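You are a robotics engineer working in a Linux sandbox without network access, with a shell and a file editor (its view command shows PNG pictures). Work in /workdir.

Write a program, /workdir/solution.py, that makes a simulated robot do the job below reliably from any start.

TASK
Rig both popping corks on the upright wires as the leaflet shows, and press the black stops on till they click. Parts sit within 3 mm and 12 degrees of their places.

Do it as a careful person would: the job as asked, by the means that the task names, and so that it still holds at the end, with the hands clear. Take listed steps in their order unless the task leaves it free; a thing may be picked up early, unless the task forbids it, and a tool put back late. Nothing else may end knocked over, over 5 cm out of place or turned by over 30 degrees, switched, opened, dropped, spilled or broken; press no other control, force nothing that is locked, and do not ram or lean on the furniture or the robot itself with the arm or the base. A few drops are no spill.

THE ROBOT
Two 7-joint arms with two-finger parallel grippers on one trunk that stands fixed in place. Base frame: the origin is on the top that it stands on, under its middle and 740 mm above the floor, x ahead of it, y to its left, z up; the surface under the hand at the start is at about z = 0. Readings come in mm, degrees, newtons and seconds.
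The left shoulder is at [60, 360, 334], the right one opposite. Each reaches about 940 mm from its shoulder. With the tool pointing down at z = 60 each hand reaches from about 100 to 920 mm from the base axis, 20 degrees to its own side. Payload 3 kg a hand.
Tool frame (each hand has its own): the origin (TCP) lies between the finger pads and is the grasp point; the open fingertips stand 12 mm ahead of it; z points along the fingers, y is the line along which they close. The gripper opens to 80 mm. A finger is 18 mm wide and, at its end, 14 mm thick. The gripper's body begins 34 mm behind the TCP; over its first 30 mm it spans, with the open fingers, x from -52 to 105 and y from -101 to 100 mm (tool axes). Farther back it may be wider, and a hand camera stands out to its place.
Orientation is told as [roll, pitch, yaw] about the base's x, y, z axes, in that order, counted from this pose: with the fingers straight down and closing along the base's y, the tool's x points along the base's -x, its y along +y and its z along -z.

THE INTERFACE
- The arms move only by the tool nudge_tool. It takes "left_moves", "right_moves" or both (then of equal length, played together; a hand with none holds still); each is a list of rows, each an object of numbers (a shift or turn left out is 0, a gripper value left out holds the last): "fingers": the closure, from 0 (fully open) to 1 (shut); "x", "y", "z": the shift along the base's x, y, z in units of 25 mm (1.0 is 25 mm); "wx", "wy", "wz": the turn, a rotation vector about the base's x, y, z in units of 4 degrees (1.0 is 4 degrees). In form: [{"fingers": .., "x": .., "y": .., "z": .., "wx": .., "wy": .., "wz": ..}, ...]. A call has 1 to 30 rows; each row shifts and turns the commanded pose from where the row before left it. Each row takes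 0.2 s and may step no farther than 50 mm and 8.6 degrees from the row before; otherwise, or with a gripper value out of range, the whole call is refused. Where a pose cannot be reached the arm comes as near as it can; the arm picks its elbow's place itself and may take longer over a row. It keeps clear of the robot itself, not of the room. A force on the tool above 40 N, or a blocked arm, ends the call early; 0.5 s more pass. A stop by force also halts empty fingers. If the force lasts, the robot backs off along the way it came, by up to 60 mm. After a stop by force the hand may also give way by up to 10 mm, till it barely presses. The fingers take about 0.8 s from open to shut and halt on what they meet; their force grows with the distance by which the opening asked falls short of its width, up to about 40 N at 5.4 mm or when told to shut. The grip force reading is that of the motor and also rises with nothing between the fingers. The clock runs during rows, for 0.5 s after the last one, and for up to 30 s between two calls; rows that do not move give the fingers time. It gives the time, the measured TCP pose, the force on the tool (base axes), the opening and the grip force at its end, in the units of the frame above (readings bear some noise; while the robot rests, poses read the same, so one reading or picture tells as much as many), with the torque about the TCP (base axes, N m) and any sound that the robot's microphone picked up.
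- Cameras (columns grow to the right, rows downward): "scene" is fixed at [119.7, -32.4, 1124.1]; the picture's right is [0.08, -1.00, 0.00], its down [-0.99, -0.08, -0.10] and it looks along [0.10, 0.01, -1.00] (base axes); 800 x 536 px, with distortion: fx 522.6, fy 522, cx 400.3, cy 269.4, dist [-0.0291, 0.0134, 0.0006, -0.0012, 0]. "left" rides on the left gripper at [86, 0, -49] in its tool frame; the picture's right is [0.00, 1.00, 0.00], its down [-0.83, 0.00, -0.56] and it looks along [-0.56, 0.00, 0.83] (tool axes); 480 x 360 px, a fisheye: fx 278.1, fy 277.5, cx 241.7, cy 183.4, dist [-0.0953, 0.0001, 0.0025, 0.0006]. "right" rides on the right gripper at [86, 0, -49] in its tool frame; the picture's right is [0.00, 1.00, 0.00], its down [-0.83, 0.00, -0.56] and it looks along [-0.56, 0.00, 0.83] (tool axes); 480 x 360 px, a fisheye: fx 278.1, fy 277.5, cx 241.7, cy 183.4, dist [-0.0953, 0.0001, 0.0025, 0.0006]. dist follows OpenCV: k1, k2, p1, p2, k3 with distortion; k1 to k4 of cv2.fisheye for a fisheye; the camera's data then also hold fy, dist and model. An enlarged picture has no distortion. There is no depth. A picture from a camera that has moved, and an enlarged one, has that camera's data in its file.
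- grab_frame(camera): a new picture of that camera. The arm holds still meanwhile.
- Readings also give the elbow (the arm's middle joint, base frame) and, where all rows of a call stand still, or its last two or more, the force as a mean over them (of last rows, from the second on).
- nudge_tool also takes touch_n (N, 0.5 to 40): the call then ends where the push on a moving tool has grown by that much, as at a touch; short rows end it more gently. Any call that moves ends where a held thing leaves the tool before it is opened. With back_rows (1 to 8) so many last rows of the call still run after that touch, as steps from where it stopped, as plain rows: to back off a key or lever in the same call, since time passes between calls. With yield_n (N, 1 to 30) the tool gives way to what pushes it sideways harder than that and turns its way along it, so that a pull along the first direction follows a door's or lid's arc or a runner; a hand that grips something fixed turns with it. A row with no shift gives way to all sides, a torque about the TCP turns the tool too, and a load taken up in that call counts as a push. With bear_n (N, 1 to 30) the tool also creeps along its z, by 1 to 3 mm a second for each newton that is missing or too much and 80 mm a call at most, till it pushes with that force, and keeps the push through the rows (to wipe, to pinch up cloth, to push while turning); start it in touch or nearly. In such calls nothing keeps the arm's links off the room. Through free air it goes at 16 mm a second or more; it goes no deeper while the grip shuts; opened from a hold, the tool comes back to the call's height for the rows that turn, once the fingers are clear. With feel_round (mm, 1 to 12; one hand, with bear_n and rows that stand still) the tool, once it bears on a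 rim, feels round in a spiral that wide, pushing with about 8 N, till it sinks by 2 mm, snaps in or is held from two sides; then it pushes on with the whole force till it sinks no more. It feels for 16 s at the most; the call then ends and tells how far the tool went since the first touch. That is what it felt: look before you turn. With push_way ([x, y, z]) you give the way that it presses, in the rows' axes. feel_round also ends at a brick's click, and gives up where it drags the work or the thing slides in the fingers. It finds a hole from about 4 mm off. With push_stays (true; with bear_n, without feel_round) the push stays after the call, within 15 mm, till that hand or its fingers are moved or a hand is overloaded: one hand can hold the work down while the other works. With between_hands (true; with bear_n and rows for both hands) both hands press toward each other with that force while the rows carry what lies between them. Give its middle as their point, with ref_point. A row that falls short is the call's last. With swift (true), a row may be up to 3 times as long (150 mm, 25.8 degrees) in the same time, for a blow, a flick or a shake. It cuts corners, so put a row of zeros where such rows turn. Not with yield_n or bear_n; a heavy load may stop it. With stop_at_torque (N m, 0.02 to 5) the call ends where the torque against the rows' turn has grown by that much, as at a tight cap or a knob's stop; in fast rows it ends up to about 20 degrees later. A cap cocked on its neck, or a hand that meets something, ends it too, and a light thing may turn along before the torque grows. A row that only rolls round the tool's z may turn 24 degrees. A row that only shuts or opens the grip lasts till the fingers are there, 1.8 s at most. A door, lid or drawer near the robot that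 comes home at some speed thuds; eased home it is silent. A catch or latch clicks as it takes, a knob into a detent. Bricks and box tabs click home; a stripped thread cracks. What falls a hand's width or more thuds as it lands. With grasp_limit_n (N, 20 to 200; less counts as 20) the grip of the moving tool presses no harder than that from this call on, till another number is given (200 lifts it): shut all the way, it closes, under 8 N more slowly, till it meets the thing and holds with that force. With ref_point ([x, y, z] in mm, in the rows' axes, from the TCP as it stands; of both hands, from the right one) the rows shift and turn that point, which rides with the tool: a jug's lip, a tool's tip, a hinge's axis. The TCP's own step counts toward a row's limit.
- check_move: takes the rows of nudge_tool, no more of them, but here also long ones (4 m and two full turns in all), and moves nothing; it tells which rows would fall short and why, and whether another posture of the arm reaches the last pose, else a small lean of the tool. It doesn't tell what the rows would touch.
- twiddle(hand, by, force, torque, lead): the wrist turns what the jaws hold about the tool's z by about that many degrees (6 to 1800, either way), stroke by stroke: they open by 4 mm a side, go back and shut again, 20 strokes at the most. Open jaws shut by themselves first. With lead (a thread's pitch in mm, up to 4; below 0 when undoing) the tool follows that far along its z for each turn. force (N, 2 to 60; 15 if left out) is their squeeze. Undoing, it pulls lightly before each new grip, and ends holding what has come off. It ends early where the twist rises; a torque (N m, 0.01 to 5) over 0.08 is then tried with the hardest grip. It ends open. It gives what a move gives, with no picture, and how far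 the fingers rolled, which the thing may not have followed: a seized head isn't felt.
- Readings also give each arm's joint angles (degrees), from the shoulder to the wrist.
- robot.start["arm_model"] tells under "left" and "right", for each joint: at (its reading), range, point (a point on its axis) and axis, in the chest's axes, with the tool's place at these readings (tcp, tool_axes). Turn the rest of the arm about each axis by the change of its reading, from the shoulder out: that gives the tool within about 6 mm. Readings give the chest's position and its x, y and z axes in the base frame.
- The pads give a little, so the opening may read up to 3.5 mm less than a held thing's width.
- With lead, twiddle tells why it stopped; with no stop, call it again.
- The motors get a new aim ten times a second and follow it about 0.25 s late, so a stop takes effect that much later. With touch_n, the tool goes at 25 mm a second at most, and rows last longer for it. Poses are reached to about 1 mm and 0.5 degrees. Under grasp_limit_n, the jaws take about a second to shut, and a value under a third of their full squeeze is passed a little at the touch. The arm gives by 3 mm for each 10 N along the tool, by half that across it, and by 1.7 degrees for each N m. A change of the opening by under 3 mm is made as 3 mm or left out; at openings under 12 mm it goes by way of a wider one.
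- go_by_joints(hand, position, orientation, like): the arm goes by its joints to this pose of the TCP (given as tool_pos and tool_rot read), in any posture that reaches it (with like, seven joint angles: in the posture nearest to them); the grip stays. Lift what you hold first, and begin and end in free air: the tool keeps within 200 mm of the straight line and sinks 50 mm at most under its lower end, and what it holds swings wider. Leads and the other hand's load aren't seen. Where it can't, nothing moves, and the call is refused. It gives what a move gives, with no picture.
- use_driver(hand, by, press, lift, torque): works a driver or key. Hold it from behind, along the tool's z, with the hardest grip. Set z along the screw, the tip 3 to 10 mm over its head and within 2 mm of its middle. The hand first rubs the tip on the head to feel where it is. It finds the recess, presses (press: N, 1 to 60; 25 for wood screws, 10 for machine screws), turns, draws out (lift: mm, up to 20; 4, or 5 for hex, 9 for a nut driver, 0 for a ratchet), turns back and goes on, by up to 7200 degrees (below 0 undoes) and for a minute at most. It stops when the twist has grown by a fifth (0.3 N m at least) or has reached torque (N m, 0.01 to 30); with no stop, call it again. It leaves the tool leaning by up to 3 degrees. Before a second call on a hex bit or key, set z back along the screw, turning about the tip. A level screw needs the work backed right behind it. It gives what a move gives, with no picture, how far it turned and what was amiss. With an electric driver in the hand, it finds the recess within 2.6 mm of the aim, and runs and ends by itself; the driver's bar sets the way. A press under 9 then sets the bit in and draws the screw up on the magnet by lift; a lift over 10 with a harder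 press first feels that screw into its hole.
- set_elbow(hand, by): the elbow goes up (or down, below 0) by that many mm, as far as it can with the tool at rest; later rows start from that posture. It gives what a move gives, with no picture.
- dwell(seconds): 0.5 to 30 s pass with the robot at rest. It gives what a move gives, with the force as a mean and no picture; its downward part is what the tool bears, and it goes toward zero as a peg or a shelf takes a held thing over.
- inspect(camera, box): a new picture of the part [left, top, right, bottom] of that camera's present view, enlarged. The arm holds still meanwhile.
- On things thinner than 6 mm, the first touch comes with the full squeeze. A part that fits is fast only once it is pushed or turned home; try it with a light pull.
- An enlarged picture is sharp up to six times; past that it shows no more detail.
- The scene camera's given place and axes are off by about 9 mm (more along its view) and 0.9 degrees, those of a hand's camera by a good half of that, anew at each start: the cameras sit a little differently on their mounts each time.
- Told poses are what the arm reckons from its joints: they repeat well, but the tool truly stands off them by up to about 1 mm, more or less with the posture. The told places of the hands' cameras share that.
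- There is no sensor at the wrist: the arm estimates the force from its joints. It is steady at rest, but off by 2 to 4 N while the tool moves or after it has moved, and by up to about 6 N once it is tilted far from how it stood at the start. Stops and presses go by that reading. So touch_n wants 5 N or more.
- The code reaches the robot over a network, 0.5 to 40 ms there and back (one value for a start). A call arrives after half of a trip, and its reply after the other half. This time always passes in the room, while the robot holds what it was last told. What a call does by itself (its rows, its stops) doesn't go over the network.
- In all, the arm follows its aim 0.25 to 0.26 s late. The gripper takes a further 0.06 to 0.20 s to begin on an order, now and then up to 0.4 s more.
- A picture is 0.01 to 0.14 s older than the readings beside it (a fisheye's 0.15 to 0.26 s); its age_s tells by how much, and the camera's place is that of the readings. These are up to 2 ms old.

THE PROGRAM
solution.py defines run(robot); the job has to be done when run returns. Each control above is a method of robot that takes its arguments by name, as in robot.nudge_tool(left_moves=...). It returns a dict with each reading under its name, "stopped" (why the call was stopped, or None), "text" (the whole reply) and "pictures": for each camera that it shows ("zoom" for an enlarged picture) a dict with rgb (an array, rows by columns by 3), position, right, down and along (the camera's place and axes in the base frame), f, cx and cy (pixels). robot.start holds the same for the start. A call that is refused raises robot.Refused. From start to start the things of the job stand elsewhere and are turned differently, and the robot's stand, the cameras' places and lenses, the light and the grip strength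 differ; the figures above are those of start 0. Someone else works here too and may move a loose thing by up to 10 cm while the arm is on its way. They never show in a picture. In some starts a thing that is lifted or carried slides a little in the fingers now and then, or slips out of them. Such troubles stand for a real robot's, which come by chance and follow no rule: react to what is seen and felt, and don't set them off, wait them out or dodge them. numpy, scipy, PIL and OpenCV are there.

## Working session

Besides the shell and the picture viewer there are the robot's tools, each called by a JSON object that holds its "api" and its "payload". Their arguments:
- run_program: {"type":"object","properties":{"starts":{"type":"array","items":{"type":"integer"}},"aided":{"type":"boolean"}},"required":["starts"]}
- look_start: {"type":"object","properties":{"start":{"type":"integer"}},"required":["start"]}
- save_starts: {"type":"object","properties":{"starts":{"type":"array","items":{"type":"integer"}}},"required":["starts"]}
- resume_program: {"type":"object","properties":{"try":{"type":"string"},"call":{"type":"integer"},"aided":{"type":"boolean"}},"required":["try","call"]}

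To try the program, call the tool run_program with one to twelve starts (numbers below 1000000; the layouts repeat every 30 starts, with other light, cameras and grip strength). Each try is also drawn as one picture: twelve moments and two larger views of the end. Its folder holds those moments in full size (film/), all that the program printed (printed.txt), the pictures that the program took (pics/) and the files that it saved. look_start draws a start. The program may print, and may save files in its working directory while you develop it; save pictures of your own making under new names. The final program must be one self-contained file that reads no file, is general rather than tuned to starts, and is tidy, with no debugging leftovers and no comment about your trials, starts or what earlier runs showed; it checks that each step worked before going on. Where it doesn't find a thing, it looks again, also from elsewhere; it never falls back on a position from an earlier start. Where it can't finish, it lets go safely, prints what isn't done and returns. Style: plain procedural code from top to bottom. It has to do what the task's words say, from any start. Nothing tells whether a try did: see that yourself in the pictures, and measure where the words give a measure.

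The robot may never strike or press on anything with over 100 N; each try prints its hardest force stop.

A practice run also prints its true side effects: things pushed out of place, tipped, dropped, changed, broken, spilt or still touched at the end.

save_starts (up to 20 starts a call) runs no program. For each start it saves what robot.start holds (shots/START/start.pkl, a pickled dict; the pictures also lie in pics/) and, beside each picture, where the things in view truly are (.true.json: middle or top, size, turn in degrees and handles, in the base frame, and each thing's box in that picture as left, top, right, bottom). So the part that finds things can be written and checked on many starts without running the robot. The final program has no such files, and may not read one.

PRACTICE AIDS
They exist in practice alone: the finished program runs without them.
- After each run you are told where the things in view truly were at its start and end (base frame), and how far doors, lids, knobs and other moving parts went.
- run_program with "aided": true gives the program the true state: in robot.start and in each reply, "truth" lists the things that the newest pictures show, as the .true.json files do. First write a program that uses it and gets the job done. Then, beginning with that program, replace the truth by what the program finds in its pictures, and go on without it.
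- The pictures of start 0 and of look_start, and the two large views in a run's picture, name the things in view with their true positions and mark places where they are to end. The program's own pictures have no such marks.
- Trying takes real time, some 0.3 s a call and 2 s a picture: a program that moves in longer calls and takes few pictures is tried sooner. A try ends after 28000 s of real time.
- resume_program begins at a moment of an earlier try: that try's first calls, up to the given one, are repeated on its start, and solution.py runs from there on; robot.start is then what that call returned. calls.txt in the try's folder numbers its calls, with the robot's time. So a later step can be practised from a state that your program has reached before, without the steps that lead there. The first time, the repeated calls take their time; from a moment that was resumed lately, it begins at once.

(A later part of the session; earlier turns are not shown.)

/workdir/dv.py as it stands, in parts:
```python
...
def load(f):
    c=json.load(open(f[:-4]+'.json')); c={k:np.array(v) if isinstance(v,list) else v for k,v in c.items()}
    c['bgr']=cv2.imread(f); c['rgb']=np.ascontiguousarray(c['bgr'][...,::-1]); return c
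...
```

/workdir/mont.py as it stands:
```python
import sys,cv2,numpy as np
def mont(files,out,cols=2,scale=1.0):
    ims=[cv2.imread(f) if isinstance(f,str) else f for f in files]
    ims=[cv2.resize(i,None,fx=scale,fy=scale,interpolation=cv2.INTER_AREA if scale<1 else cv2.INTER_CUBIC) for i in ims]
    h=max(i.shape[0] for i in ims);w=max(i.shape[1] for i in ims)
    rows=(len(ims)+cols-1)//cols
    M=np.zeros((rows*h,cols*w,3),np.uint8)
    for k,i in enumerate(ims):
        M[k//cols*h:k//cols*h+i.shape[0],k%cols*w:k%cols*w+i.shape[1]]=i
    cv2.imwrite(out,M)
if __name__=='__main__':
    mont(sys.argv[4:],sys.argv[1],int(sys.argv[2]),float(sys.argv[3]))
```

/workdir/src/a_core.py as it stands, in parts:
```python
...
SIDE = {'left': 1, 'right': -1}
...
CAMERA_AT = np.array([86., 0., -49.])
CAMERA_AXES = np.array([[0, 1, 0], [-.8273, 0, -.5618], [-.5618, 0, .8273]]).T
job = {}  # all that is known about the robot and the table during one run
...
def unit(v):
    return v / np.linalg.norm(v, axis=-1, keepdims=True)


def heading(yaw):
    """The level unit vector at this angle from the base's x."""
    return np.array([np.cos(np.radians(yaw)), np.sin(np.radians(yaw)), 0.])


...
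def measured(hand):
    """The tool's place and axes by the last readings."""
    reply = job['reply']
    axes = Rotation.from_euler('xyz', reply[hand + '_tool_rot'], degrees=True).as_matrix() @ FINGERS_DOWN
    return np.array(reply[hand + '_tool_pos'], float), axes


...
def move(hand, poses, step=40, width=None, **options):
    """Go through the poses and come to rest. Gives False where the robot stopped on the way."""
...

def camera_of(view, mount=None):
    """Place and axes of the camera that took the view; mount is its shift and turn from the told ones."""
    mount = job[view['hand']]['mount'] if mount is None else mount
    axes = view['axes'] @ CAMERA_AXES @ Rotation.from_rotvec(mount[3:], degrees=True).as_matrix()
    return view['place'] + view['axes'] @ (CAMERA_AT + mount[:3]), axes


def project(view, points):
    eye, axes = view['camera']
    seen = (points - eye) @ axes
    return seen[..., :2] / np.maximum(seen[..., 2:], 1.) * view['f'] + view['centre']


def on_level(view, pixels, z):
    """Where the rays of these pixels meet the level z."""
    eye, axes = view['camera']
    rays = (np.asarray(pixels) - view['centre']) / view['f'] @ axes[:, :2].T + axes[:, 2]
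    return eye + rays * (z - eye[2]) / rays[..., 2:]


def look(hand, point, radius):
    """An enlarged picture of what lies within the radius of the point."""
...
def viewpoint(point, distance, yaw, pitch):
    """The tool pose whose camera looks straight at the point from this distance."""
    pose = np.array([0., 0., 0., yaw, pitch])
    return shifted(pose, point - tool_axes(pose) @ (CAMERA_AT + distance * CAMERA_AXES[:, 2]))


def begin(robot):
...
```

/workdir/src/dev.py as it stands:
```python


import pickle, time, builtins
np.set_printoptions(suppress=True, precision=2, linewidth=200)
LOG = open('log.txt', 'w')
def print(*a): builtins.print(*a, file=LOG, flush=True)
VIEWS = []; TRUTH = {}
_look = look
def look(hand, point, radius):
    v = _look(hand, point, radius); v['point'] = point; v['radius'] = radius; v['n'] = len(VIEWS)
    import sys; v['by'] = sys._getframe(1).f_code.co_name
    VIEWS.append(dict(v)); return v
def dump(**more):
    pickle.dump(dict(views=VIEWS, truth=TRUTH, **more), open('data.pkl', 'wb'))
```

View /workdir/v/a.png

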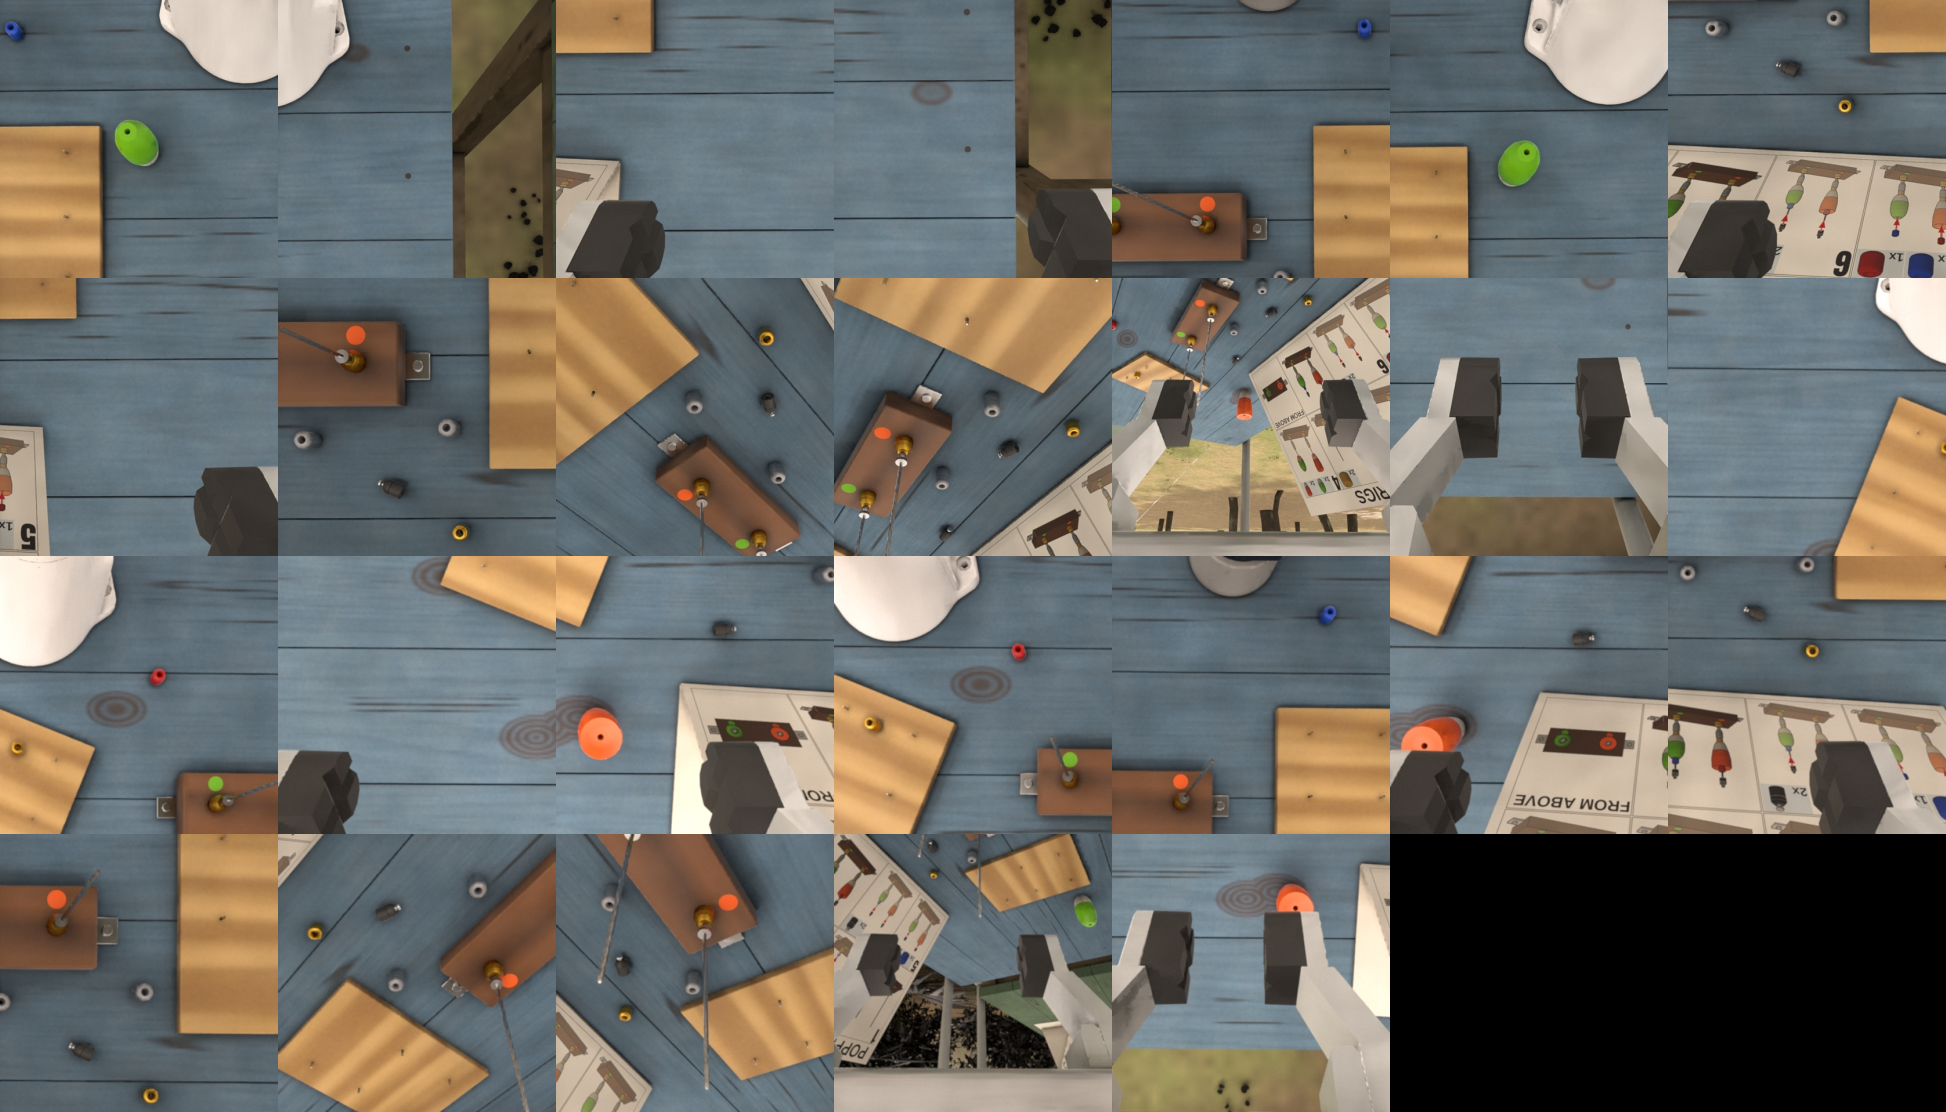

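```bash
cd /workdir; python3 - <<'E'
s=open('src/a_core.py').read()
old=s[s.index("def camera_of"):s.index("def project")]
new='''def camera_of(view, mount=None):
    """Place and axes of the view's camera. A mount shifts the told camera and turns it about the TCP."""
    mount = job[view['hand']]['mount'] if mount is None else mount
    axes = view['axes'] @ Rotation.from_rotvec(mount[3:], degrees=True).as_matrix()
    return view['place'] + axes @ (CAMERA_AT + mount[:3]), axes @ CAMERA_AXES


'''
s=s.replace(old,new)
open('src/a_core.py','w').write(s)
E
cat > x1.py <<'E'
def blobs(mask):
    count, labels, stats, middles = cv2.connectedComponentsWithStats(mask.astype(np.uint8))
    return [(middles[k], stats[k, 4], stats[k,2:4]) for k in range(1, count) if stats[k, 4] > 20]
def dots_in(view):
    hue, sat, val = cv2.split(cv2.cvtColor(view['rgb'], cv2.COLOR_RGB2HSV))
    out=[]
    for m in ((hue<16)&(sat>140),(hue>30)&(hue<65)&(sat>90)):
        m=m&(val>.9*np.median(val))
        L=[]
        for c,a,wh in blobs(m):
            P=on_level(view,c+np.array([[0,0],[1,0],[0,1]]),22.); A=a*np.linalg.norm(np.cross(P[1]-P[0],P[2]-P[0]))
            if 120<A<260 and a>.6*wh[0]*wh[1]: L.append(P[0])
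        out.append(L)
    return out
def run(robot):
    begin(robot)
    def note(r):
        for t in r['truth']: TRUTH[(t['name'],tuple(t['centre']))]=t
    note(robot.start)
    for h in SIDE:
        move(h,[np.array([420,SIDE[h]*400,400,0,26.])])
    for h in SIDE:
        s=SIDE[h]
        for y in (380,130):
            move(h,[np.array([420,s*y,400,0,26.])])
            note(robot.grab_frame(camera=h))
            for tx in (190,480):
                for ty in (-135,135): look(h,np.array([tx,s*y+ty,0.]),140);VIEWS[-1]['by']='tile'
            for (name,c),t in list(TRUTH.items()):
                if 'board' in name or 'leaf' in name or abs(c[1]-s*y)>260: continue
                look(h,np.array(c),45 if 'cork' not in name else 70);VIEWS[-1]['by']=name
        move(h,[np.array([420,s*400,400,0,26.])])
    O,G=[],[]
    for v in VIEWS:
        if v['by']=='tile': a,b=dots_in(v);O+=a;G+=b
    pairs=sorted(((abs(np.linalg.norm(a-b)-100)+abs(a[0]-b[0])*.3+max(a[0]-400,0),k,(a+b)/2) for k,(a,b) in enumerate(itertools.product(O,G))))
    X=pairs[0][2] if pairs else np.array([340,0,22.]);print(X,len(pairs))
    for h in SIDE:
        s=SIDE[h]
        for dist,yaw,pitch in ((400,0,26),(400,-s*90,34),(440,-s*90,0)):
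            print(move(h,[viewpoint(X,dist,yaw,pitch)],width=50),measured(h)[0]-job[h]['pose'][:3],job['reply'][h+'_joint angles'])
            look(h,X,75);VIEWS[-1]['by']='dots'
            if pitch==26: look(h,measured(h)[0],42);VIEWS[-1]['by']='pads'
        move(h,[np.array([420,s*400,400,0,26.])],width=20)
        look(h,measured(h)[0],28);VIEWS[-1]['by']='pads'
    dump()
E
cat src/a_core.py src/dev.py x1.py > solution.py
```

```text
(no output)
```

{"api": "run_program", "payload": {"starts": [3,8,9,12,13,14,15,18,21,29], "aided": true}}

```text
start 3: the program ran to its end; ended at 42 s after 65 calls; force stops 0; side effects: none; picture: runs/010_start3/film.png
truly, at the start (base frame, mm): egg weight middle [429.0, 395.0, 21.0], turned -125.0 degrees; brass bead middle [208.0, -178.0, 7.0], turned 67.0 degrees; orange popping cork middle [515.0, -168.0, 43.0], turned -92.0 degrees; red bead middle [318.0, -260.0, 6.0], turned -85.0 degrees; brass bead middle [345.0, 231.0, 17.0], turned -119.0 degrees; green popping cork middle [496.0, 337.0, 43.0], turned 8.0 degrees; blue bead middle [240.0, 59.0, 7.0], turned -158.0 degrees; line stop middle [272.0, -44.0, 7.0], turned 133.0 degrees; line stop middle [459.0, -30.0, 7.0], turned -148.0 degrees; cork leaflet middle [689.0, -62.0, 133.0], turned -91.0 degrees; cork peg board middle [403.0, 321.0, 9.0], turned -75.0 degrees; bead peg board middle [431.0, -208.0, 9.0], turned -90.0 degrees
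truly, at the end (base frame, mm): egg weight middle [429.0, 395.0, 21.0], turned -125.0 degrees; brass bead middle [208.0, -178.0, 7.0], turned 67.0 degrees; orange popping cork middle [515.0, -168.0, 43.0], turned -92.0 degrees; red bead middle [318.0, -260.0, 6.0], turned -85.0 degrees; egg weight middle [124.0, 43.0, 11.0], turned -138.0 degrees; brass bead middle [345.0, 231.0, 17.0], turned -119.0 degrees; green popping cork middle [496.0, 337.0, 43.0], turned 8.0 degrees; blue bead middle [240.0, 59.0, 7.0], turned -158.0 degrees; line stop middle [272.0, -44.0, 7.0], turned 133.0 degrees; line stop middle [459.0, -30.0, 7.0], turned -148.0 degrees; cork peg board middle [403.0, 321.0, 9.0], turned -75.0 degrees; bead peg board middle [431.0, -208.0, 9.0], turned -90.0 degrees

start 8: the program ran to its end; ended at 41 s after 65 calls; force stops 0; side effects: none; picture: runs/010_start8/film.png
truly, at the start (base frame, mm): egg weight middle [150.0, 141.0, 11.0], turned -34.0 degrees; brass bead middle [236.0, -189.0, 7.0], turned -13.0 degrees; orange popping cork middle [337.0, -82.0, 33.0], turned -9.0 degrees; red bead middle [199.0, -6.0, 7.0], turned -170.0 degrees; egg weight middle [517.0, 67.0, 11.0], turned -160.0 degrees; brass bead middle [281.0, 13.0, 7.0], turned -92.0 degrees; green popping cork middle [441.0, 76.0, 20.0], turned 22.0 degrees; blue bead middle [431.0, 297.0, 7.0], turned 113.0 degrees; line stop middle [458.0, -100.0, 7.0], turned 61.0 degrees; line stop middle [394.0, -408.0, 17.0], turned -76.0 degrees; cork leaflet middle [653.0, -123.0, 133.0], turned -87.0 degrees; cork peg board middle [380.0, 175.0, 9.0], turned -90.0 degrees; bead peg board middle [395.0, -315.0, 9.0], turned -127.0 degrees
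truly, at the end (base frame, mm): egg weight middle [150.0, 141.0, 11.0], turned -34.0 degrees; brass bead middle [236.0, -189.0, 7.0], turned -13.0 degrees; orange popping cork middle [337.0, -82.0, 33.0], turned -9.0 degrees; red bead middle [199.0, -6.0, 7.0], turned -170.0 degrees; egg weight middle [517.0, 67.0, 11.0], turned -160.0 degrees; brass bead middle [281.0, 13.0, 7.0], turned -92.0 degrees; green popping cork middle [441.0, 76.0, 20.0], turned 22.0 degrees; blue bead middle [431.0, 297.0, 7.0], turned 113.0 degrees; line stop middle [458.0, -100.0, 7.0], turned 61.0 degrees; line stop middle [394.0, -408.0, 17.0], turned -76.0 degrees; bead peg board middle [395.0, -315.0, 9.0], turned -127.0 degrees

start 9: the program ran to its end; ended at 40 s after 67 calls; force stops 0; side effects: none; picture: runs/010_start9/film.png
truly, at the start (base frame, mm): egg weight middle [172.0, 20.0, 11.0], turned 19.0 degrees; brass bead middle [304.0, -31.0, 7.0], turned 77.0 degrees; orange popping cork middle [295.0, -217.0, 43.0], turned 134.0 degrees; red bead middle [503.0, 32.0, 7.0], turned -110.0 degrees; egg weight middle [467.0, 162.0, 11.0], turned -94.0 degrees; brass bead middle [223.0, 62.0, 7.0], turned -134.0 degrees; green popping cork middle [189.0, 192.0, 18.0], turned -125.0 degrees; blue bead middle [306.0, 125.0, 7.0], turned -24.0 degrees; line stop middle [395.0, -152.0, 17.0], turned -32.0 degrees; line stop middle [478.0, 88.0, 7.0], turned -15.0 degrees; cork leaflet middle [655.0, -34.0, 133.0], turned -92.0 degrees; cork peg board middle [343.0, 314.0, 9.0], turned -97.0 degrees; bead peg board middle [381.0, -205.0, 9.0], turned -102.0 degrees
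truly, at the end (base frame, mm): egg weight middle [172.0, 20.0, 11.0], turned 19.0 degrees; brass bead middle [304.0, -31.0, 7.0], turned 77.0 degrees; orange popping cork middle [295.0, -217.0, 43.0], turned 134.0 degrees; red bead middle [503.0, 32.0, 7.0], turned -110.0 degrees; egg weight middle [467.0, 162.0, 11.0], turned -94.0 degrees; brass bead middle [223.0, 62.0, 7.0], turned -134.0 degrees; green popping cork middle [189.0, 192.0, 18.0], turned -125.0 degrees; blue bead middle [306.0, 125.0, 7.0], turned -24.0 degrees; line stop middle [395.0, -152.0, 17.0], turned -32.0 degrees; line stop middle [478.0, 88.0, 7.0], turned -15.0 degrees; cork peg board middle [343.0, 314.0, 9.0], turned -97.0 degrees; bead peg board middle [381.0, -205.0, 9.0], turned -102.0 degrees

start 12: the program ran to its end; ended at 40 s after 66 calls; force stops 0; side effects: none; picture: runs/010_start12/film.png
truly, at the start (base frame, mm): egg weight middle [512.0, 159.0, 11.0], turned -78.0 degrees; brass bead middle [378.0, -257.0, 7.0], turned -171.0 degrees; orange popping cork middle [291.0, -9.0, 33.0], turned -171.0 degrees; red bead middle [265.0, 145.0, 7.0], turned 87.0 degrees; egg weight middle [307.0, 149.0, 11.0], turned -120.0 degrees; brass bead middle [318.0, 78.0, 7.0], turned -111.0 degrees; green popping cork middle [496.0, 54.0, 33.0], turned 27.0 degrees; blue bead middle [256.0, 229.0, 7.0], turned -67.0 degrees; line stop middle [312.0, 191.0, 7.0], turned 109.0 degrees; line stop middle [125.0, -209.0, 7.0], turned 77.0 degrees; cork leaflet middle [682.0, 142.0, 133.0], turned -88.0 degrees; cork peg board middle [380.0, 325.0, 9.0], turned -90.0 degrees
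truly, at the end (base frame, mm): egg weight middle [512.0, 159.0, 11.0], turned -78.0 degrees; brass bead middle [378.0, -257.0, 7.0], turned -171.0 degrees; orange popping cork middle [291.0, -9.0, 33.0], turned -171.0 degrees; red bead middle [265.0, 145.0, 7.0], turned 87.0 degrees; egg weight middle [307.0, 149.0, 11.0], turned -120.0 degrees; brass bead middle [318.0, 78.0, 7.0], turned -111.0 degrees; green popping cork middle [496.0, 54.0, 33.0], turned 27.0 degrees; blue bead middle [256.0, 229.0, 7.0], turned -67.0 degrees; line stop middle [312.0, 191.0, 7.0], turned 109.0 degrees; line stop middle [125.0, -209.0, 7.0], turned 77.0 degrees; cork peg board middle [380.0, 325.0, 9.0], turned -90.0 degrees

start 13: the program ran to its end; ended at 40 s after 66 calls; force stops 0; side effects: none; picture: runs/010_start13/film.png
truly, at the start (base frame, mm): egg weight middle [448.0, 289.0, 7.0], turned 117.0 degrees; brass bead middle [228.0, 22.0, 7.0], turned -77.0 degrees; orange popping cork middle [242.0, -43.0, 33.0], turned -77.0 degrees; red bead middle [235.0, -320.0, 7.0], turned -90.0 degrees; egg weight middle [292.0, 276.0, 21.0], turned 72.0 degrees; brass bead middle [267.0, 14.0, 7.0], turned -171.0 degrees; green popping cork middle [350.0, 184.0, 33.0], turned 102.0 degrees; blue bead middle [454.0, 39.0, 7.0], turned 27.0 degrees; line stop middle [424.0, -79.0, 7.0], turned 59.0 degrees; line stop middle [457.0, -26.0, 7.0], turned -68.0 degrees; cork leaflet middle [638.0, -42.0, 133.0], turned -90.0 degrees; cork peg board middle [317.0, 274.0, 9.0], turned -63.0 degrees
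truly, at the end (base frame, mm): egg weight middle [448.0, 289.0, 7.0], turned 117.0 degrees; brass bead middle [228.0, 22.0, 7.0], turned -77.0 degrees; orange popping cork middle [242.0, -43.0, 33.0], turned -77.0 degrees; red bead middle [235.0, -320.0, 7.0], turned -90.0 degrees; egg weight middle [292.0, 276.0, 21.0], turned 72.0 degrees; brass bead middle [267.0, 14.0, 7.0], turned -171.0 degrees; green popping cork middle [350.0, 184.0, 33.0], turned 102.0 degrees; blue bead middle [454.0, 39.0, 7.0], turned 27.0 degrees; line stop middle [424.0, -79.0, 7.0], turned 59.0 degrees; line stop middle [457.0, -26.0, 7.0], turned -68.0 degrees; cork peg board middle [317.0, 274.0, 9.0], turned -63.0 degrees; bead peg board middle [380.0, -195.0, 9.0], turned -90.0 degrees

start 14: the program ran to its end; ended at 41 s after 68 calls; force stops 0; side effects: none; picture: runs/010_start14/film.png
truly, at the start (base frame, mm): egg weight middle [474.0, -91.0, 11.0], turned -4.0 degrees; brass bead middle [226.0, -121.0, 7.0], turned 129.0 degrees; orange popping cork middle [338.0, -383.0, 43.0], turned -32.0 degrees; red bead middle [207.0, -179.0, 7.0], turned -81.0 degrees; egg weight middle [258.0, 185.0, 11.0], turned 172.0 degrees; brass bead middle [522.0, -188.0, 7.0], turned -154.0 degrees; green popping cork middle [433.0, 130.0, 43.0], turned 145.0 degrees; blue bead middle [149.0, 33.0, 7.0], turned -109.0 degrees; line stop middle [217.0, -278.0, 7.0], turned 59.0 degrees; line stop middle [306.0, -117.0, 7.0], turned -114.0 degrees; bead peg board middle [416.0, -374.0, 9.0], turned -104.0 degrees; cork leaflet middle [653.0, -124.0, 133.0], turned -90.0 degrees
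truly, at the end (base frame, mm): egg weight middle [474.0, -91.0, 11.0], turned -4.0 degrees; brass bead middle [226.0, -121.0, 7.0], turned 129.0 degrees; orange popping cork middle [338.0, -383.0, 43.0], turned -32.0 degrees; red bead middle [207.0, -179.0, 7.0], turned -81.0 degrees; egg weight middle [258.0, 185.0, 11.0], turned 172.0 degrees; brass bead middle [522.0, -188.0, 7.0], turned -154.0 degrees; green popping cork middle [433.0, 130.0, 43.0], turned 145.0 degrees; blue bead middle [149.0, 33.0, 7.0], turned -109.0 degrees; line stop middle [217.0, -278.0, 7.0], turned 59.0 degrees; line stop middle [306.0, -117.0, 7.0], turned -114.0 degrees; bead peg board middle [416.0, -374.0, 9.0], turned -104.0 degrees

start 15: the program ran to its end; ended at 43 s after 65 calls; force stops 0; side effects: none; picture: runs/010_start15/film.png
truly, at the start (base frame, mm): egg weight middle [436.0, 149.0, 11.0], turned 71.0 degrees; orange popping cork middle [480.0, -8.0, 17.0], turned -153.0 degrees; red bead middle [270.0, 66.0, 7.0], turned -51.0 degrees; egg weight middle [519.0, 233.0, 11.0], turned 66.0 degrees; green popping cork middle [297.0, 156.0, 33.0], turned 150.0 degrees; blue bead middle [359.0, 425.0, 7.0], turned -82.0 degrees; line stop middle [387.0, -186.0, 17.0], turned 76.0 degrees; line stop middle [290.0, -295.0, 7.0], turned 135.0 degrees; cork leaflet middle [662.0, 4.0, 133.0], turned -96.0 degrees; cork peg board middle [380.0, 275.0, 9.0], turned -90.0 degrees
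truly, at the end (base frame, mm): egg weight middle [436.0, 149.0, 11.0], turned 71.0 degrees; brass bead middle [127.0, -193.0, 7.0], turned 101.0 degrees; orange popping cork middle [480.0, -8.0, 17.0], turned -153.0 degrees; red bead middle [270.0, 66.0, 7.0], turned -51.0 degrees; egg weight middle [519.0, 233.0, 11.0], turned 66.0 degrees; brass bead middle [176.0, 28.0, 7.0], turned 8.0 degrees; green popping cork middle [297.0, 156.0, 33.0], turned 150.0 degrees; blue bead middle [359.0, 425.0, 7.0], turned -82.0 degrees; line stop middle [387.0, -186.0, 17.0], turned 76.0 degrees; line stop middle [290.0, -295.0, 7.0], turned 135.0 degrees; cork peg board middle [380.0, 275.0, 9.0], turned -90.0 degrees

start 18: the program ran to its end; ended at 40 s after 66 calls; force stops 0; side effects: none; picture: runs/010_start18/film.png
truly, at the start (base frame, mm): egg weight middle [202.0, 23.0, 11.0], turned 128.0 degrees; brass bead middle [132.0, 3.0, 7.0], turned 163.0 degrees; orange popping cork middle [83.0, -16.0, 33.0], turned -107.0 degrees; red bead middle [222.0, -86.0, 7.0], turned 7.0 degrees; egg weight middle [325.0, 268.0, 21.0], turned 30.0 degrees; brass bead middle [385.0, 61.0, 7.0], turned 173.0 degrees; green popping cork middle [260.0, 155.0, 33.0], turned 64.0 degrees; blue bead middle [152.0, 147.0, 7.0], turned 28.0 degrees; line stop middle [209.0, -272.0, 17.0], turned -180.0 degrees; line stop middle [165.0, 34.0, 7.0], turned 83.0 degrees; cork leaflet middle [522.0, 39.0, 133.0], turned -88.0 degrees
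truly, at the end (base frame, mm): egg weight middle [202.0, 23.0, 11.0], turned 128.0 degrees; brass bead middle [132.0, 3.0, 7.0], turned 163.0 degrees; orange popping cork middle [83.0, -16.0, 33.0], turned -107.0 degrees; red bead middle [222.0, -86.0, 7.0], turned 7.0 degrees; egg weight middle [325.0, 268.0, 21.0], turned 30.0 degrees; brass bead middle [385.0, 61.0, 7.0], turned 173.0 degrees; green popping cork middle [260.0, 155.0, 33.0], turned 64.0 degrees; blue bead middle [152.0, 147.0, 7.0], turned 28.0 degrees; line stop middle [209.0, -272.0, 17.0], turned -180.0 degrees; line stop middle [165.0, 34.0, 7.0], turned 83.0 degrees; cork peg board middle [257.0, 313.0, 9.0], turned -64.0 degrees

start 21: the program ran to its end; ended at 40 s after 65 calls; force stops 0; side effects: none; picture: runs/010_start21/film.png
truly, at the start (base frame, mm): egg weight middle [531.0, 243.0, 11.0], turned 62.0 degrees; brass bead middle [401.0, -480.0, 7.0], turned -11.0 degrees; orange popping cork middle [289.0, -231.0, 43.0], turned -178.0 degrees; red bead middle [199.0, -369.0, 7.0], turned -153.0 degrees; egg weight middle [189.0, 136.0, 11.0], turned -25.0 degrees; brass bead middle [212.0, -28.0, 7.0], turned 156.0 degrees; green popping cork middle [366.0, 189.0, 43.0], turned 152.0 degrees; blue bead middle [422.0, 40.0, 6.0], turned -32.0 degrees; line stop middle [473.0, -56.0, 7.0], turned 130.0 degrees; line stop middle [519.0, -210.0, 7.0], turned -18.0 degrees; cork leaflet middle [689.0, -185.0, 133.0], turned -88.0 degrees
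truly, at the end (base frame, mm): egg weight middle [531.0, 243.0, 11.0], turned 62.0 degrees; brass bead middle [401.0, -480.0, 7.0], turned -11.0 degrees; orange popping cork middle [289.0, -231.0, 43.0], turned -178.0 degrees; red bead middle [199.0, -369.0, 7.0], turned -153.0 degrees; egg weight middle [189.0, 136.0, 11.0], turned -25.0 degrees; brass bead middle [212.0, -28.0, 7.0], turned 156.0 degrees; green popping cork middle [366.0, 189.0, 43.0], turned 152.0 degrees; blue bead middle [422.0, 40.0, 6.0], turned -32.0 degrees; line stop middle [473.0, -56.0, 7.0], turned 130.0 degrees; line stop middle [519.0, -210.0, 7.0], turned -18.0 degrees; bead peg board middle [376.0, -283.0, 9.0], turned -89.0 degrees

start 29: the program ran to its end; ended at 41 s after 68 calls; force stops 0; side effects: none; picture: runs/010_start29/film.png
truly, at the start (base frame, mm): egg weight middle [230.0, 143.0, 11.0], turned 14.0 degrees; brass bead middle [178.0, 128.0, 7.0], turned 37.0 degrees; orange popping cork middle [225.0, 33.0, 33.0], turned 126.0 degrees; red bead middle [218.0, -298.0, 7.0], turned -138.0 degrees; egg weight middle [415.0, -56.0, 11.0], turned -168.0 degrees; brass bead middle [475.0, 223.0, 7.0], turned -117.0 degrees; green popping cork middle [315.0, 380.0, 33.0], turned 38.0 degrees; blue bead middle [394.0, 122.0, 6.0], turned -45.0 degrees; line stop middle [182.0, -247.0, 7.0], turned -166.0 degrees; line stop middle [272.0, -22.0, 7.0], turned -121.0 degrees; cork leaflet middle [643.0, 140.0, 133.0], turned -90.0 degrees; cork peg board middle [352.0, 244.0, 9.0], turned -90.0 degrees; bead peg board middle [330.0, -195.0, 9.0], turned -90.0 degrees
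truly, at the end (base frame, mm): egg weight middle [230.0, 143.0, 11.0], turned 14.0 degrees; brass bead middle [178.0, 128.0, 7.0], turned 37.0 degrees; orange popping cork middle [225.0, 33.0, 33.0], turned 126.0 degrees; red bead middle [218.0, -298.0, 7.0], turned -138.0 degrees; egg weight middle [415.0, -56.0, 11.0], turned -168.0 degrees; brass bead middle [475.0, 223.0, 7.0], turned -117.0 degrees; green popping cork middle [315.0, 380.0, 33.0], turned 38.0 degrees; blue bead middle [394.0, 122.0, 6.0], turned -45.0 degrees; line stop middle [182.0, -247.0, 7.0], turned -166.0 degrees; line stop middle [272.0, -22.0, 7.0], turned -121.0 degrees; cork peg board middle [352.0, 244.0, 9.0], turned -90.0 degrees
```

```bash
cd /workdir; cat > src/b_fit.py <<'E'


# ---------------------------------------------------------------- fitting shapes to edges
# A model takes a view and some numbers and gives pixels on the shape's edges, their normals and weights.

def edge_strength(view, pixels, normals, blur):
    """From 0 to 1: how strongly the colour changes along the normals, and not across them."""
    if blur not in view:
        smooth = cv2.GaussianBlur(np.log(view['rgb'].astype(np.float32) + 25), (0, 0), blur)
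        view[blur] = [cv2.Sobel(smooth, -1, dx, 1 - dx, scale=blur * .31) for dx in (1, 0)]
    gx, gy = (cv2.remap(g, pixels.astype(np.float32), None, cv2.INTER_LINEAR) for g in view[blur])
    nx, ny = normals.astype(np.float32).T[..., None]
    across, along = gx * nx + gy * ny, gy * nx - gx * ny
    clear = np.maximum(np.sqrt(np.einsum('ijk,ijk->ij', across, across)) - np.sqrt(np.einsum('ijk,ijk->ij', along, along)), 0)
    return clear / (clear + .2)


def line_edges(view, starts, ends, count):
    """Edge pixels along straight lines in space."""
    a, b = project(view, np.array(starts)), project(view, np.array(ends))
    pixels = (a[:, None] + (b - a)[:, None] * np.linspace(0, 1, count)[:, None]).reshape(-1, 2)
    return pixels, np.repeat(unit(b - a)[:, ::-1] * [1, -1], count, axis=0), np.ones(len(pixels))


def best_shift(view, edges, reach):
    """The shift in the picture, up to reach pixels, at which the edges match best, with its score."""
    pixels, normals, weights = (part[edges[2] > 0] for part in edges)
    step = max(2, round(reach / 14))
    ticks = np.arange(-round(reach / step), round(reach / step) + 1) * step
    shifts = np.stack(np.meshgrid(ticks, ticks), -1).reshape(-1, 2)
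    scores = edge_strength(view, pixels + shifts[:, None], normals, step * .7) @ weights / weights.sum()
    return scores.max(), shifts[scores.argmax()]


def match(views, model, numbers):
    """From 0 to 1: how much of the model's edges the views show."""
    edges = [model(view, numbers) for view in views]
    found = sum(edge_strength(view, p[None], n, 1.2)[0] @ w for view, (p, n, w) in zip(views, edges))
    return found / sum(w.sum() for _, _, w in edges)


def refine(views, model, guess, spread, shift=0, reaches=(7, 5, 3, 2)):
    """Pull the model onto the nearest edges. spread tells how far each number may be from its guess."""
    def misses(change):
        numbers = guess + change * spread
        return np.concatenate([change] + [((model(view, numbers)[0] - goal) * pull).sum(1) for view, goal, pull in goals])

    change = np.zeros(len(guess))
    for reach in reaches:
        goals, offsets = [], np.linspace(-reach, reach, 29)
        for view in views:
            pixels, normals, weights = model(view, guess + change * spread)
            pixels, shift = pixels + shift, 0
            strength = edge_strength(view, pixels + offsets[:, None, None] * normals, normals, 1.2)
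            best = (strength * (1 - .3 * (offsets[:, None] / reach) ** 2)).argmax(0)
            pull = normals * (np.sqrt(weights) * strength.max(0))[:, None]
            goals.append((view, pixels + offsets[best, None] * normals, pull))
        loss = 'soft_l1' if reach == reaches[0] else 'cauchy'
        change = least_squares(lambda c: misses(c - 1), change + 1, loss=loss, f_scale=reach / 6, diff_step=1e-3, max_nfev=6).x - 1
    return guess + change * spread


def fit(views, model, guesses, spread, reach, tries=3):
    """Seek the model within reach pixels of the guesses in the first view; gives the best match and its numbers."""
    sought = [(*best_shift(views[0], model(views[0], guess), reach), guess) for guess in np.array(guesses, float)]
    sought.sort(key=lambda entry: -entry[0])
    results = [refine(views, model, guess, np.array(spread), shift) for _, shift, guess in sought[:tries]]
    return max(((match(views, model, numbers), numbers) for numbers in results), key=lambda entry: entry[0])
E
cat > off.py <<'E'
import pickle,glob,time,os
from mont import mont
import numpy as np
np.set_printoptions(suppress=True, precision=2, linewidth=200)
for f in sorted(glob.glob('src/[a-y]_*.py')): exec(compile(open(f).read(),f,'exec'))
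STARTS=[3,8,9,12,13,14,15,18,21,29]
def data(s,run='010'):
    D=pickle.load(open(f'runs/{run}_start{s}/data.pkl','rb'))
    job.clear()
    for h in SIDE: job[h]={'mount':np.zeros(6)}
    return D
def draw(view,edges,scale=1,crop=None,col=(255,0,255)):
    im=view['rgb'][...,::-1].copy();p,n,w=edges;o=np.zeros(2)
    if crop:
        c=p[w>0].mean(0);o=np.clip(np.round(c-crop/2),0,480-crop).astype(int);im=im[o[1]:o[1]+crop,o[0]:o[0]+crop]
    im=cv2.resize(im,None,fx=scale,fy=scale,interpolation=cv2.INTER_CUBIC)
    for q in p[w>0]: cv2.circle(im,tuple(np.round(((q-o+.5)*scale-.5)*16).astype(int)),12,col,-1,cv2.LINE_AA,4)
    return im
E
cat > t1.py <<'E'
exec(open('off.py').read())
def pad_edges(view,shift,g):
    v=dict(view,camera=camera_of(view,np.r_[shift,job[view['hand']]['mount'][3:]]))
    S,E=[],[]
    t1,t2,zt,xb,t3=g
    for s in (1,-1):
        y=view['width']/2
        for a,b in [((9,y+t1,-7.5),(9,y+t2,4.5)),((9,y+1,-8.7),(9,y+8,-8.7)),((8,y+t3,-8.7),(-8,y+t3,-8.7)),((xb,y+1,-8.7),(xb,y+8,-8.7)),((9,y+2,zt),(9,y+12,zt))]:
            S.append(np.array(a)*[1,s,1]);E.append(np.array(b)*[1,s,1])
    return line_edges(v,view['place']+np.array(S)@view['axes'].T,view['place']+np.array(E)@view['axes'].T,10)
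def dot_pixels(view):
    hue, sat, val = cv2.split(cv2.cvtColor(view['rgb'], cv2.COLOR_RGB2HSV));out=[]
    for m in ((hue<16)&(sat>140),(hue>30)&(hue<65)&(sat>90)):
        m=m&(val>.9*np.median(val));L=[]
        n,l,st,c=cv2.connectedComponentsWithStats(m.astype(np.uint8))
        for k in range(1,n):
            if st[k,4]<200: continue
            P=on_level(view,c[k]+np.array([[0,0],[1,0],[0,1]]),22.); A=st[k,4]*np.linalg.norm(np.cross(P[1]-P[0],P[2]-P[0]))
            if 160<A<250 and st[k,4]>.7*st[k,2]*st[k,3]: L.append(c[k])
        out.append(L)
    return out
ims=[];g0=np.array([9.3,9.3,6.,-9,9.3])
for s in STARTS:
    D=data(s)
    for h in SIDE:
        V=[v for v in D['views'] if v['hand']==h and v['by']=='pads'];t=time.time()
        ray=unit(-CAMERA_AT)
        sc,sh=fit(V[:1],lambda v,x:pad_edges(v,x,g0),[ray*d for d in range(-16,17,2)],[8,8,8],55)
        x=refine(V,lambda v,x:pad_edges(v,x[:3],x[3:]),np.r_[sh,g0],np.ones(8)*3,reaches=(5,4,3,2,2))
        dv=[v for v in D['views'] if v['hand']==h and v['by']=='dots'];px=[dot_pixels(v) for v in dv]
        ok=[(v,np.array([p[0][0],p[1][0]])) for v,p in zip(dv,px) if len(p[0])==1 and len(p[1])==1]
        def res(y):
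            X=np.r_[y[3:5],y[6]]+np.outer([50,-50],heading(y[5]+90))
            return np.ravel([(project(dict(v,camera=camera_of(v,np.r_[x[:3],y[:3]])),X)-p)*400/v['f'] for v,p in ok])
        r=least_squares(res,[0,0,0,350,0,0,22])
        print(s,h[0],'%.2f'%sc,x,len(ok),r.x,'%.2f'%r.fun.std(),'%.1fs'%(time.time()-t))
        ims.append(draw(V[0],pad_edges(V[0],x[:3],x[3:]))[120:330])
mont(ims[:12],'v/a.png',3)
E
python3 t1.py
```

```text
3 l 0.51 [  8.63  -3.15 -11.18   9.28   9.31   6.3   -8.56   8.14] 3 [  0.2    0.51  -0.   367.13  40.23   0.47  21.2 ] 0.27 0.2s
3 r 0.46 [-3.47  1.87  0.13  9.31  9.31  6.52 -8.29  8.1 ] 3 [  0.86   0.15  -1.67 367.38  39.26   2.27  21.36] 0.34 0.2s
8 l 0.44 [ 2.04 10.3  -1.25  9.48  9.41  6.58 -8.69  8.28] 3 [ -0.11   0.39  -0.59 367.22 -60.37   0.35  21.95] 0.28 0.2s
8 r 0.50 [-2.85  3.01 -7.96  9.41  9.45  6.34 -8.43  8.24] 3 [ -0.16   0.16  -0.45 367.07 -60.51   0.28  21.31] 0.35 0.2s
9 l 0.48 [-2.55 -2.07  3.92  9.46  9.49  6.73 -8.03  8.23] 3 [  0.19   0.28  -1.91 367.12  40.16   2.09  22.45] 0.28 0.2s
9 r 0.52 [  8.99   0.58 -12.12   9.47   9.43   6.52  -8.51   8.21] 3 [ -0.32   0.69  -0.44 365.29  40.36   0.43  21.61] 0.23 0.2s
12 l 0.50 [ 2.2   2.86 -1.1   9.35  9.39  6.52 -8.53  8.2 ] 3 [ -0.96   0.15   1.83 367.11  89.84  -1.89  21.98] 0.28 0.2s
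12 r 0.48 [ 8.72 -0.39 -8.3   9.28  9.27  6.53 -8.8   8.16] 3 [  2.72   0.57  -4.73 366.65  90.53   5.55  24.4 ] 0.22 0.2s
13 l 0.50 [-2.59  4.24 -2.38  9.34  9.4   6.54 -8.09  8.16] 3 [  0.42  -0.5   -0.91 367.14  40.89   0.81  21.62] 0.27 0.2s
13 r 0.51 [-0.09  2.82 -0.9   9.31  9.3   6.49 -8.45  8.17] 3 [  0.59   0.66  -0.44 367.65  39.86   0.99  21.98] 0.29 0.2s
14 l 0.46 [-2.83 -4.2   1.74  9.35  9.35  6.9  -7.97  8.15] 3 [   1.95    0.4    -3.57  367.78 -108.53    3.41   23.26] 0.16 0.2s
14 r 0.44 [-5.21  2.34 -5.77  9.33  9.38  6.49 -8.52  8.17] 3 [   2.1     0.21   -4.32  367.17 -109.15    4.11   21.44] 0.31 0.2s
15 l 0.51 [-4.97  0.93  6.49  9.37  9.38  6.58 -8.43  8.28] 1 [  2.94   1.92  -1.   354.17  44.72   1.16  13.63] 0.00 0.2s
15 r 0.51 [ 0.29  1.38  0.6   9.43  9.43  6.64 -8.36  8.27] 1 [  5.75   2.87   2.21 350.83   7.83   1.08  28.35] 0.00 0.2s
18 l 0.50 [ 4.54 -1.38 -5.41  9.37  9.35  6.47 -8.61  8.21] 3 [  0.28   0.44  -0.76 266.55  39.2    1.2   22.19] 0.20 0.2s
18 r 0.52 [ 8.85  0.87 -9.73  9.45  9.46  6.61 -8.27  8.2 ] 3 [ -0.99  -0.08   1.87 267.06  39.34  -1.7   21.64] 0.26 0.2s
21 l 0.50 [ 1.79 -4.44 -4.29  9.38  9.41  6.54 -8.33  8.2 ] 2 [  0.55  -0.04  -1.04 367.94 -58.94   0.81  25.  ] 0.01 0.2s
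21 r 0.40 [-4.28  5.25  6.76  9.4   9.43  6.85 -8.08  8.19] 0 [  0.   0.   0. 350.   0.   0.  22.] nan 0.2s
29 l 0.54 [ 0.81  2.86 -5.86  9.33  9.37  6.38 -8.46  8.18] 3 [ -1.17   0.25   2.7  317.17  39.46  -2.72  22.43] 0.29 0.2s
29 r 0.53 [-2.77 -3.99  0.98  9.38  9.42  6.66 -7.88  8.15] 3 [  0.02  -0.33   0.13 317.38  39.89  -0.28  22.34] 0.25 0.2s
numpy/_core/_methods.py:222: RuntimeWarning: Degrees of freedom <= 0 for slice
  ret = _var(a, axis=axis, dtype=dtype, out=out, ddof=ddof,
numpy/_core/_methods.py:180: RuntimeWarning: invalid value encountered in divide
  arrmean = um.true_divide(arrmean, div, out=arrmean,
numpy/_core/_methods.py:214: RuntimeWarning: invalid value encountered in scalar divide
  ret = ret.dtype.type(ret / rcount)
```

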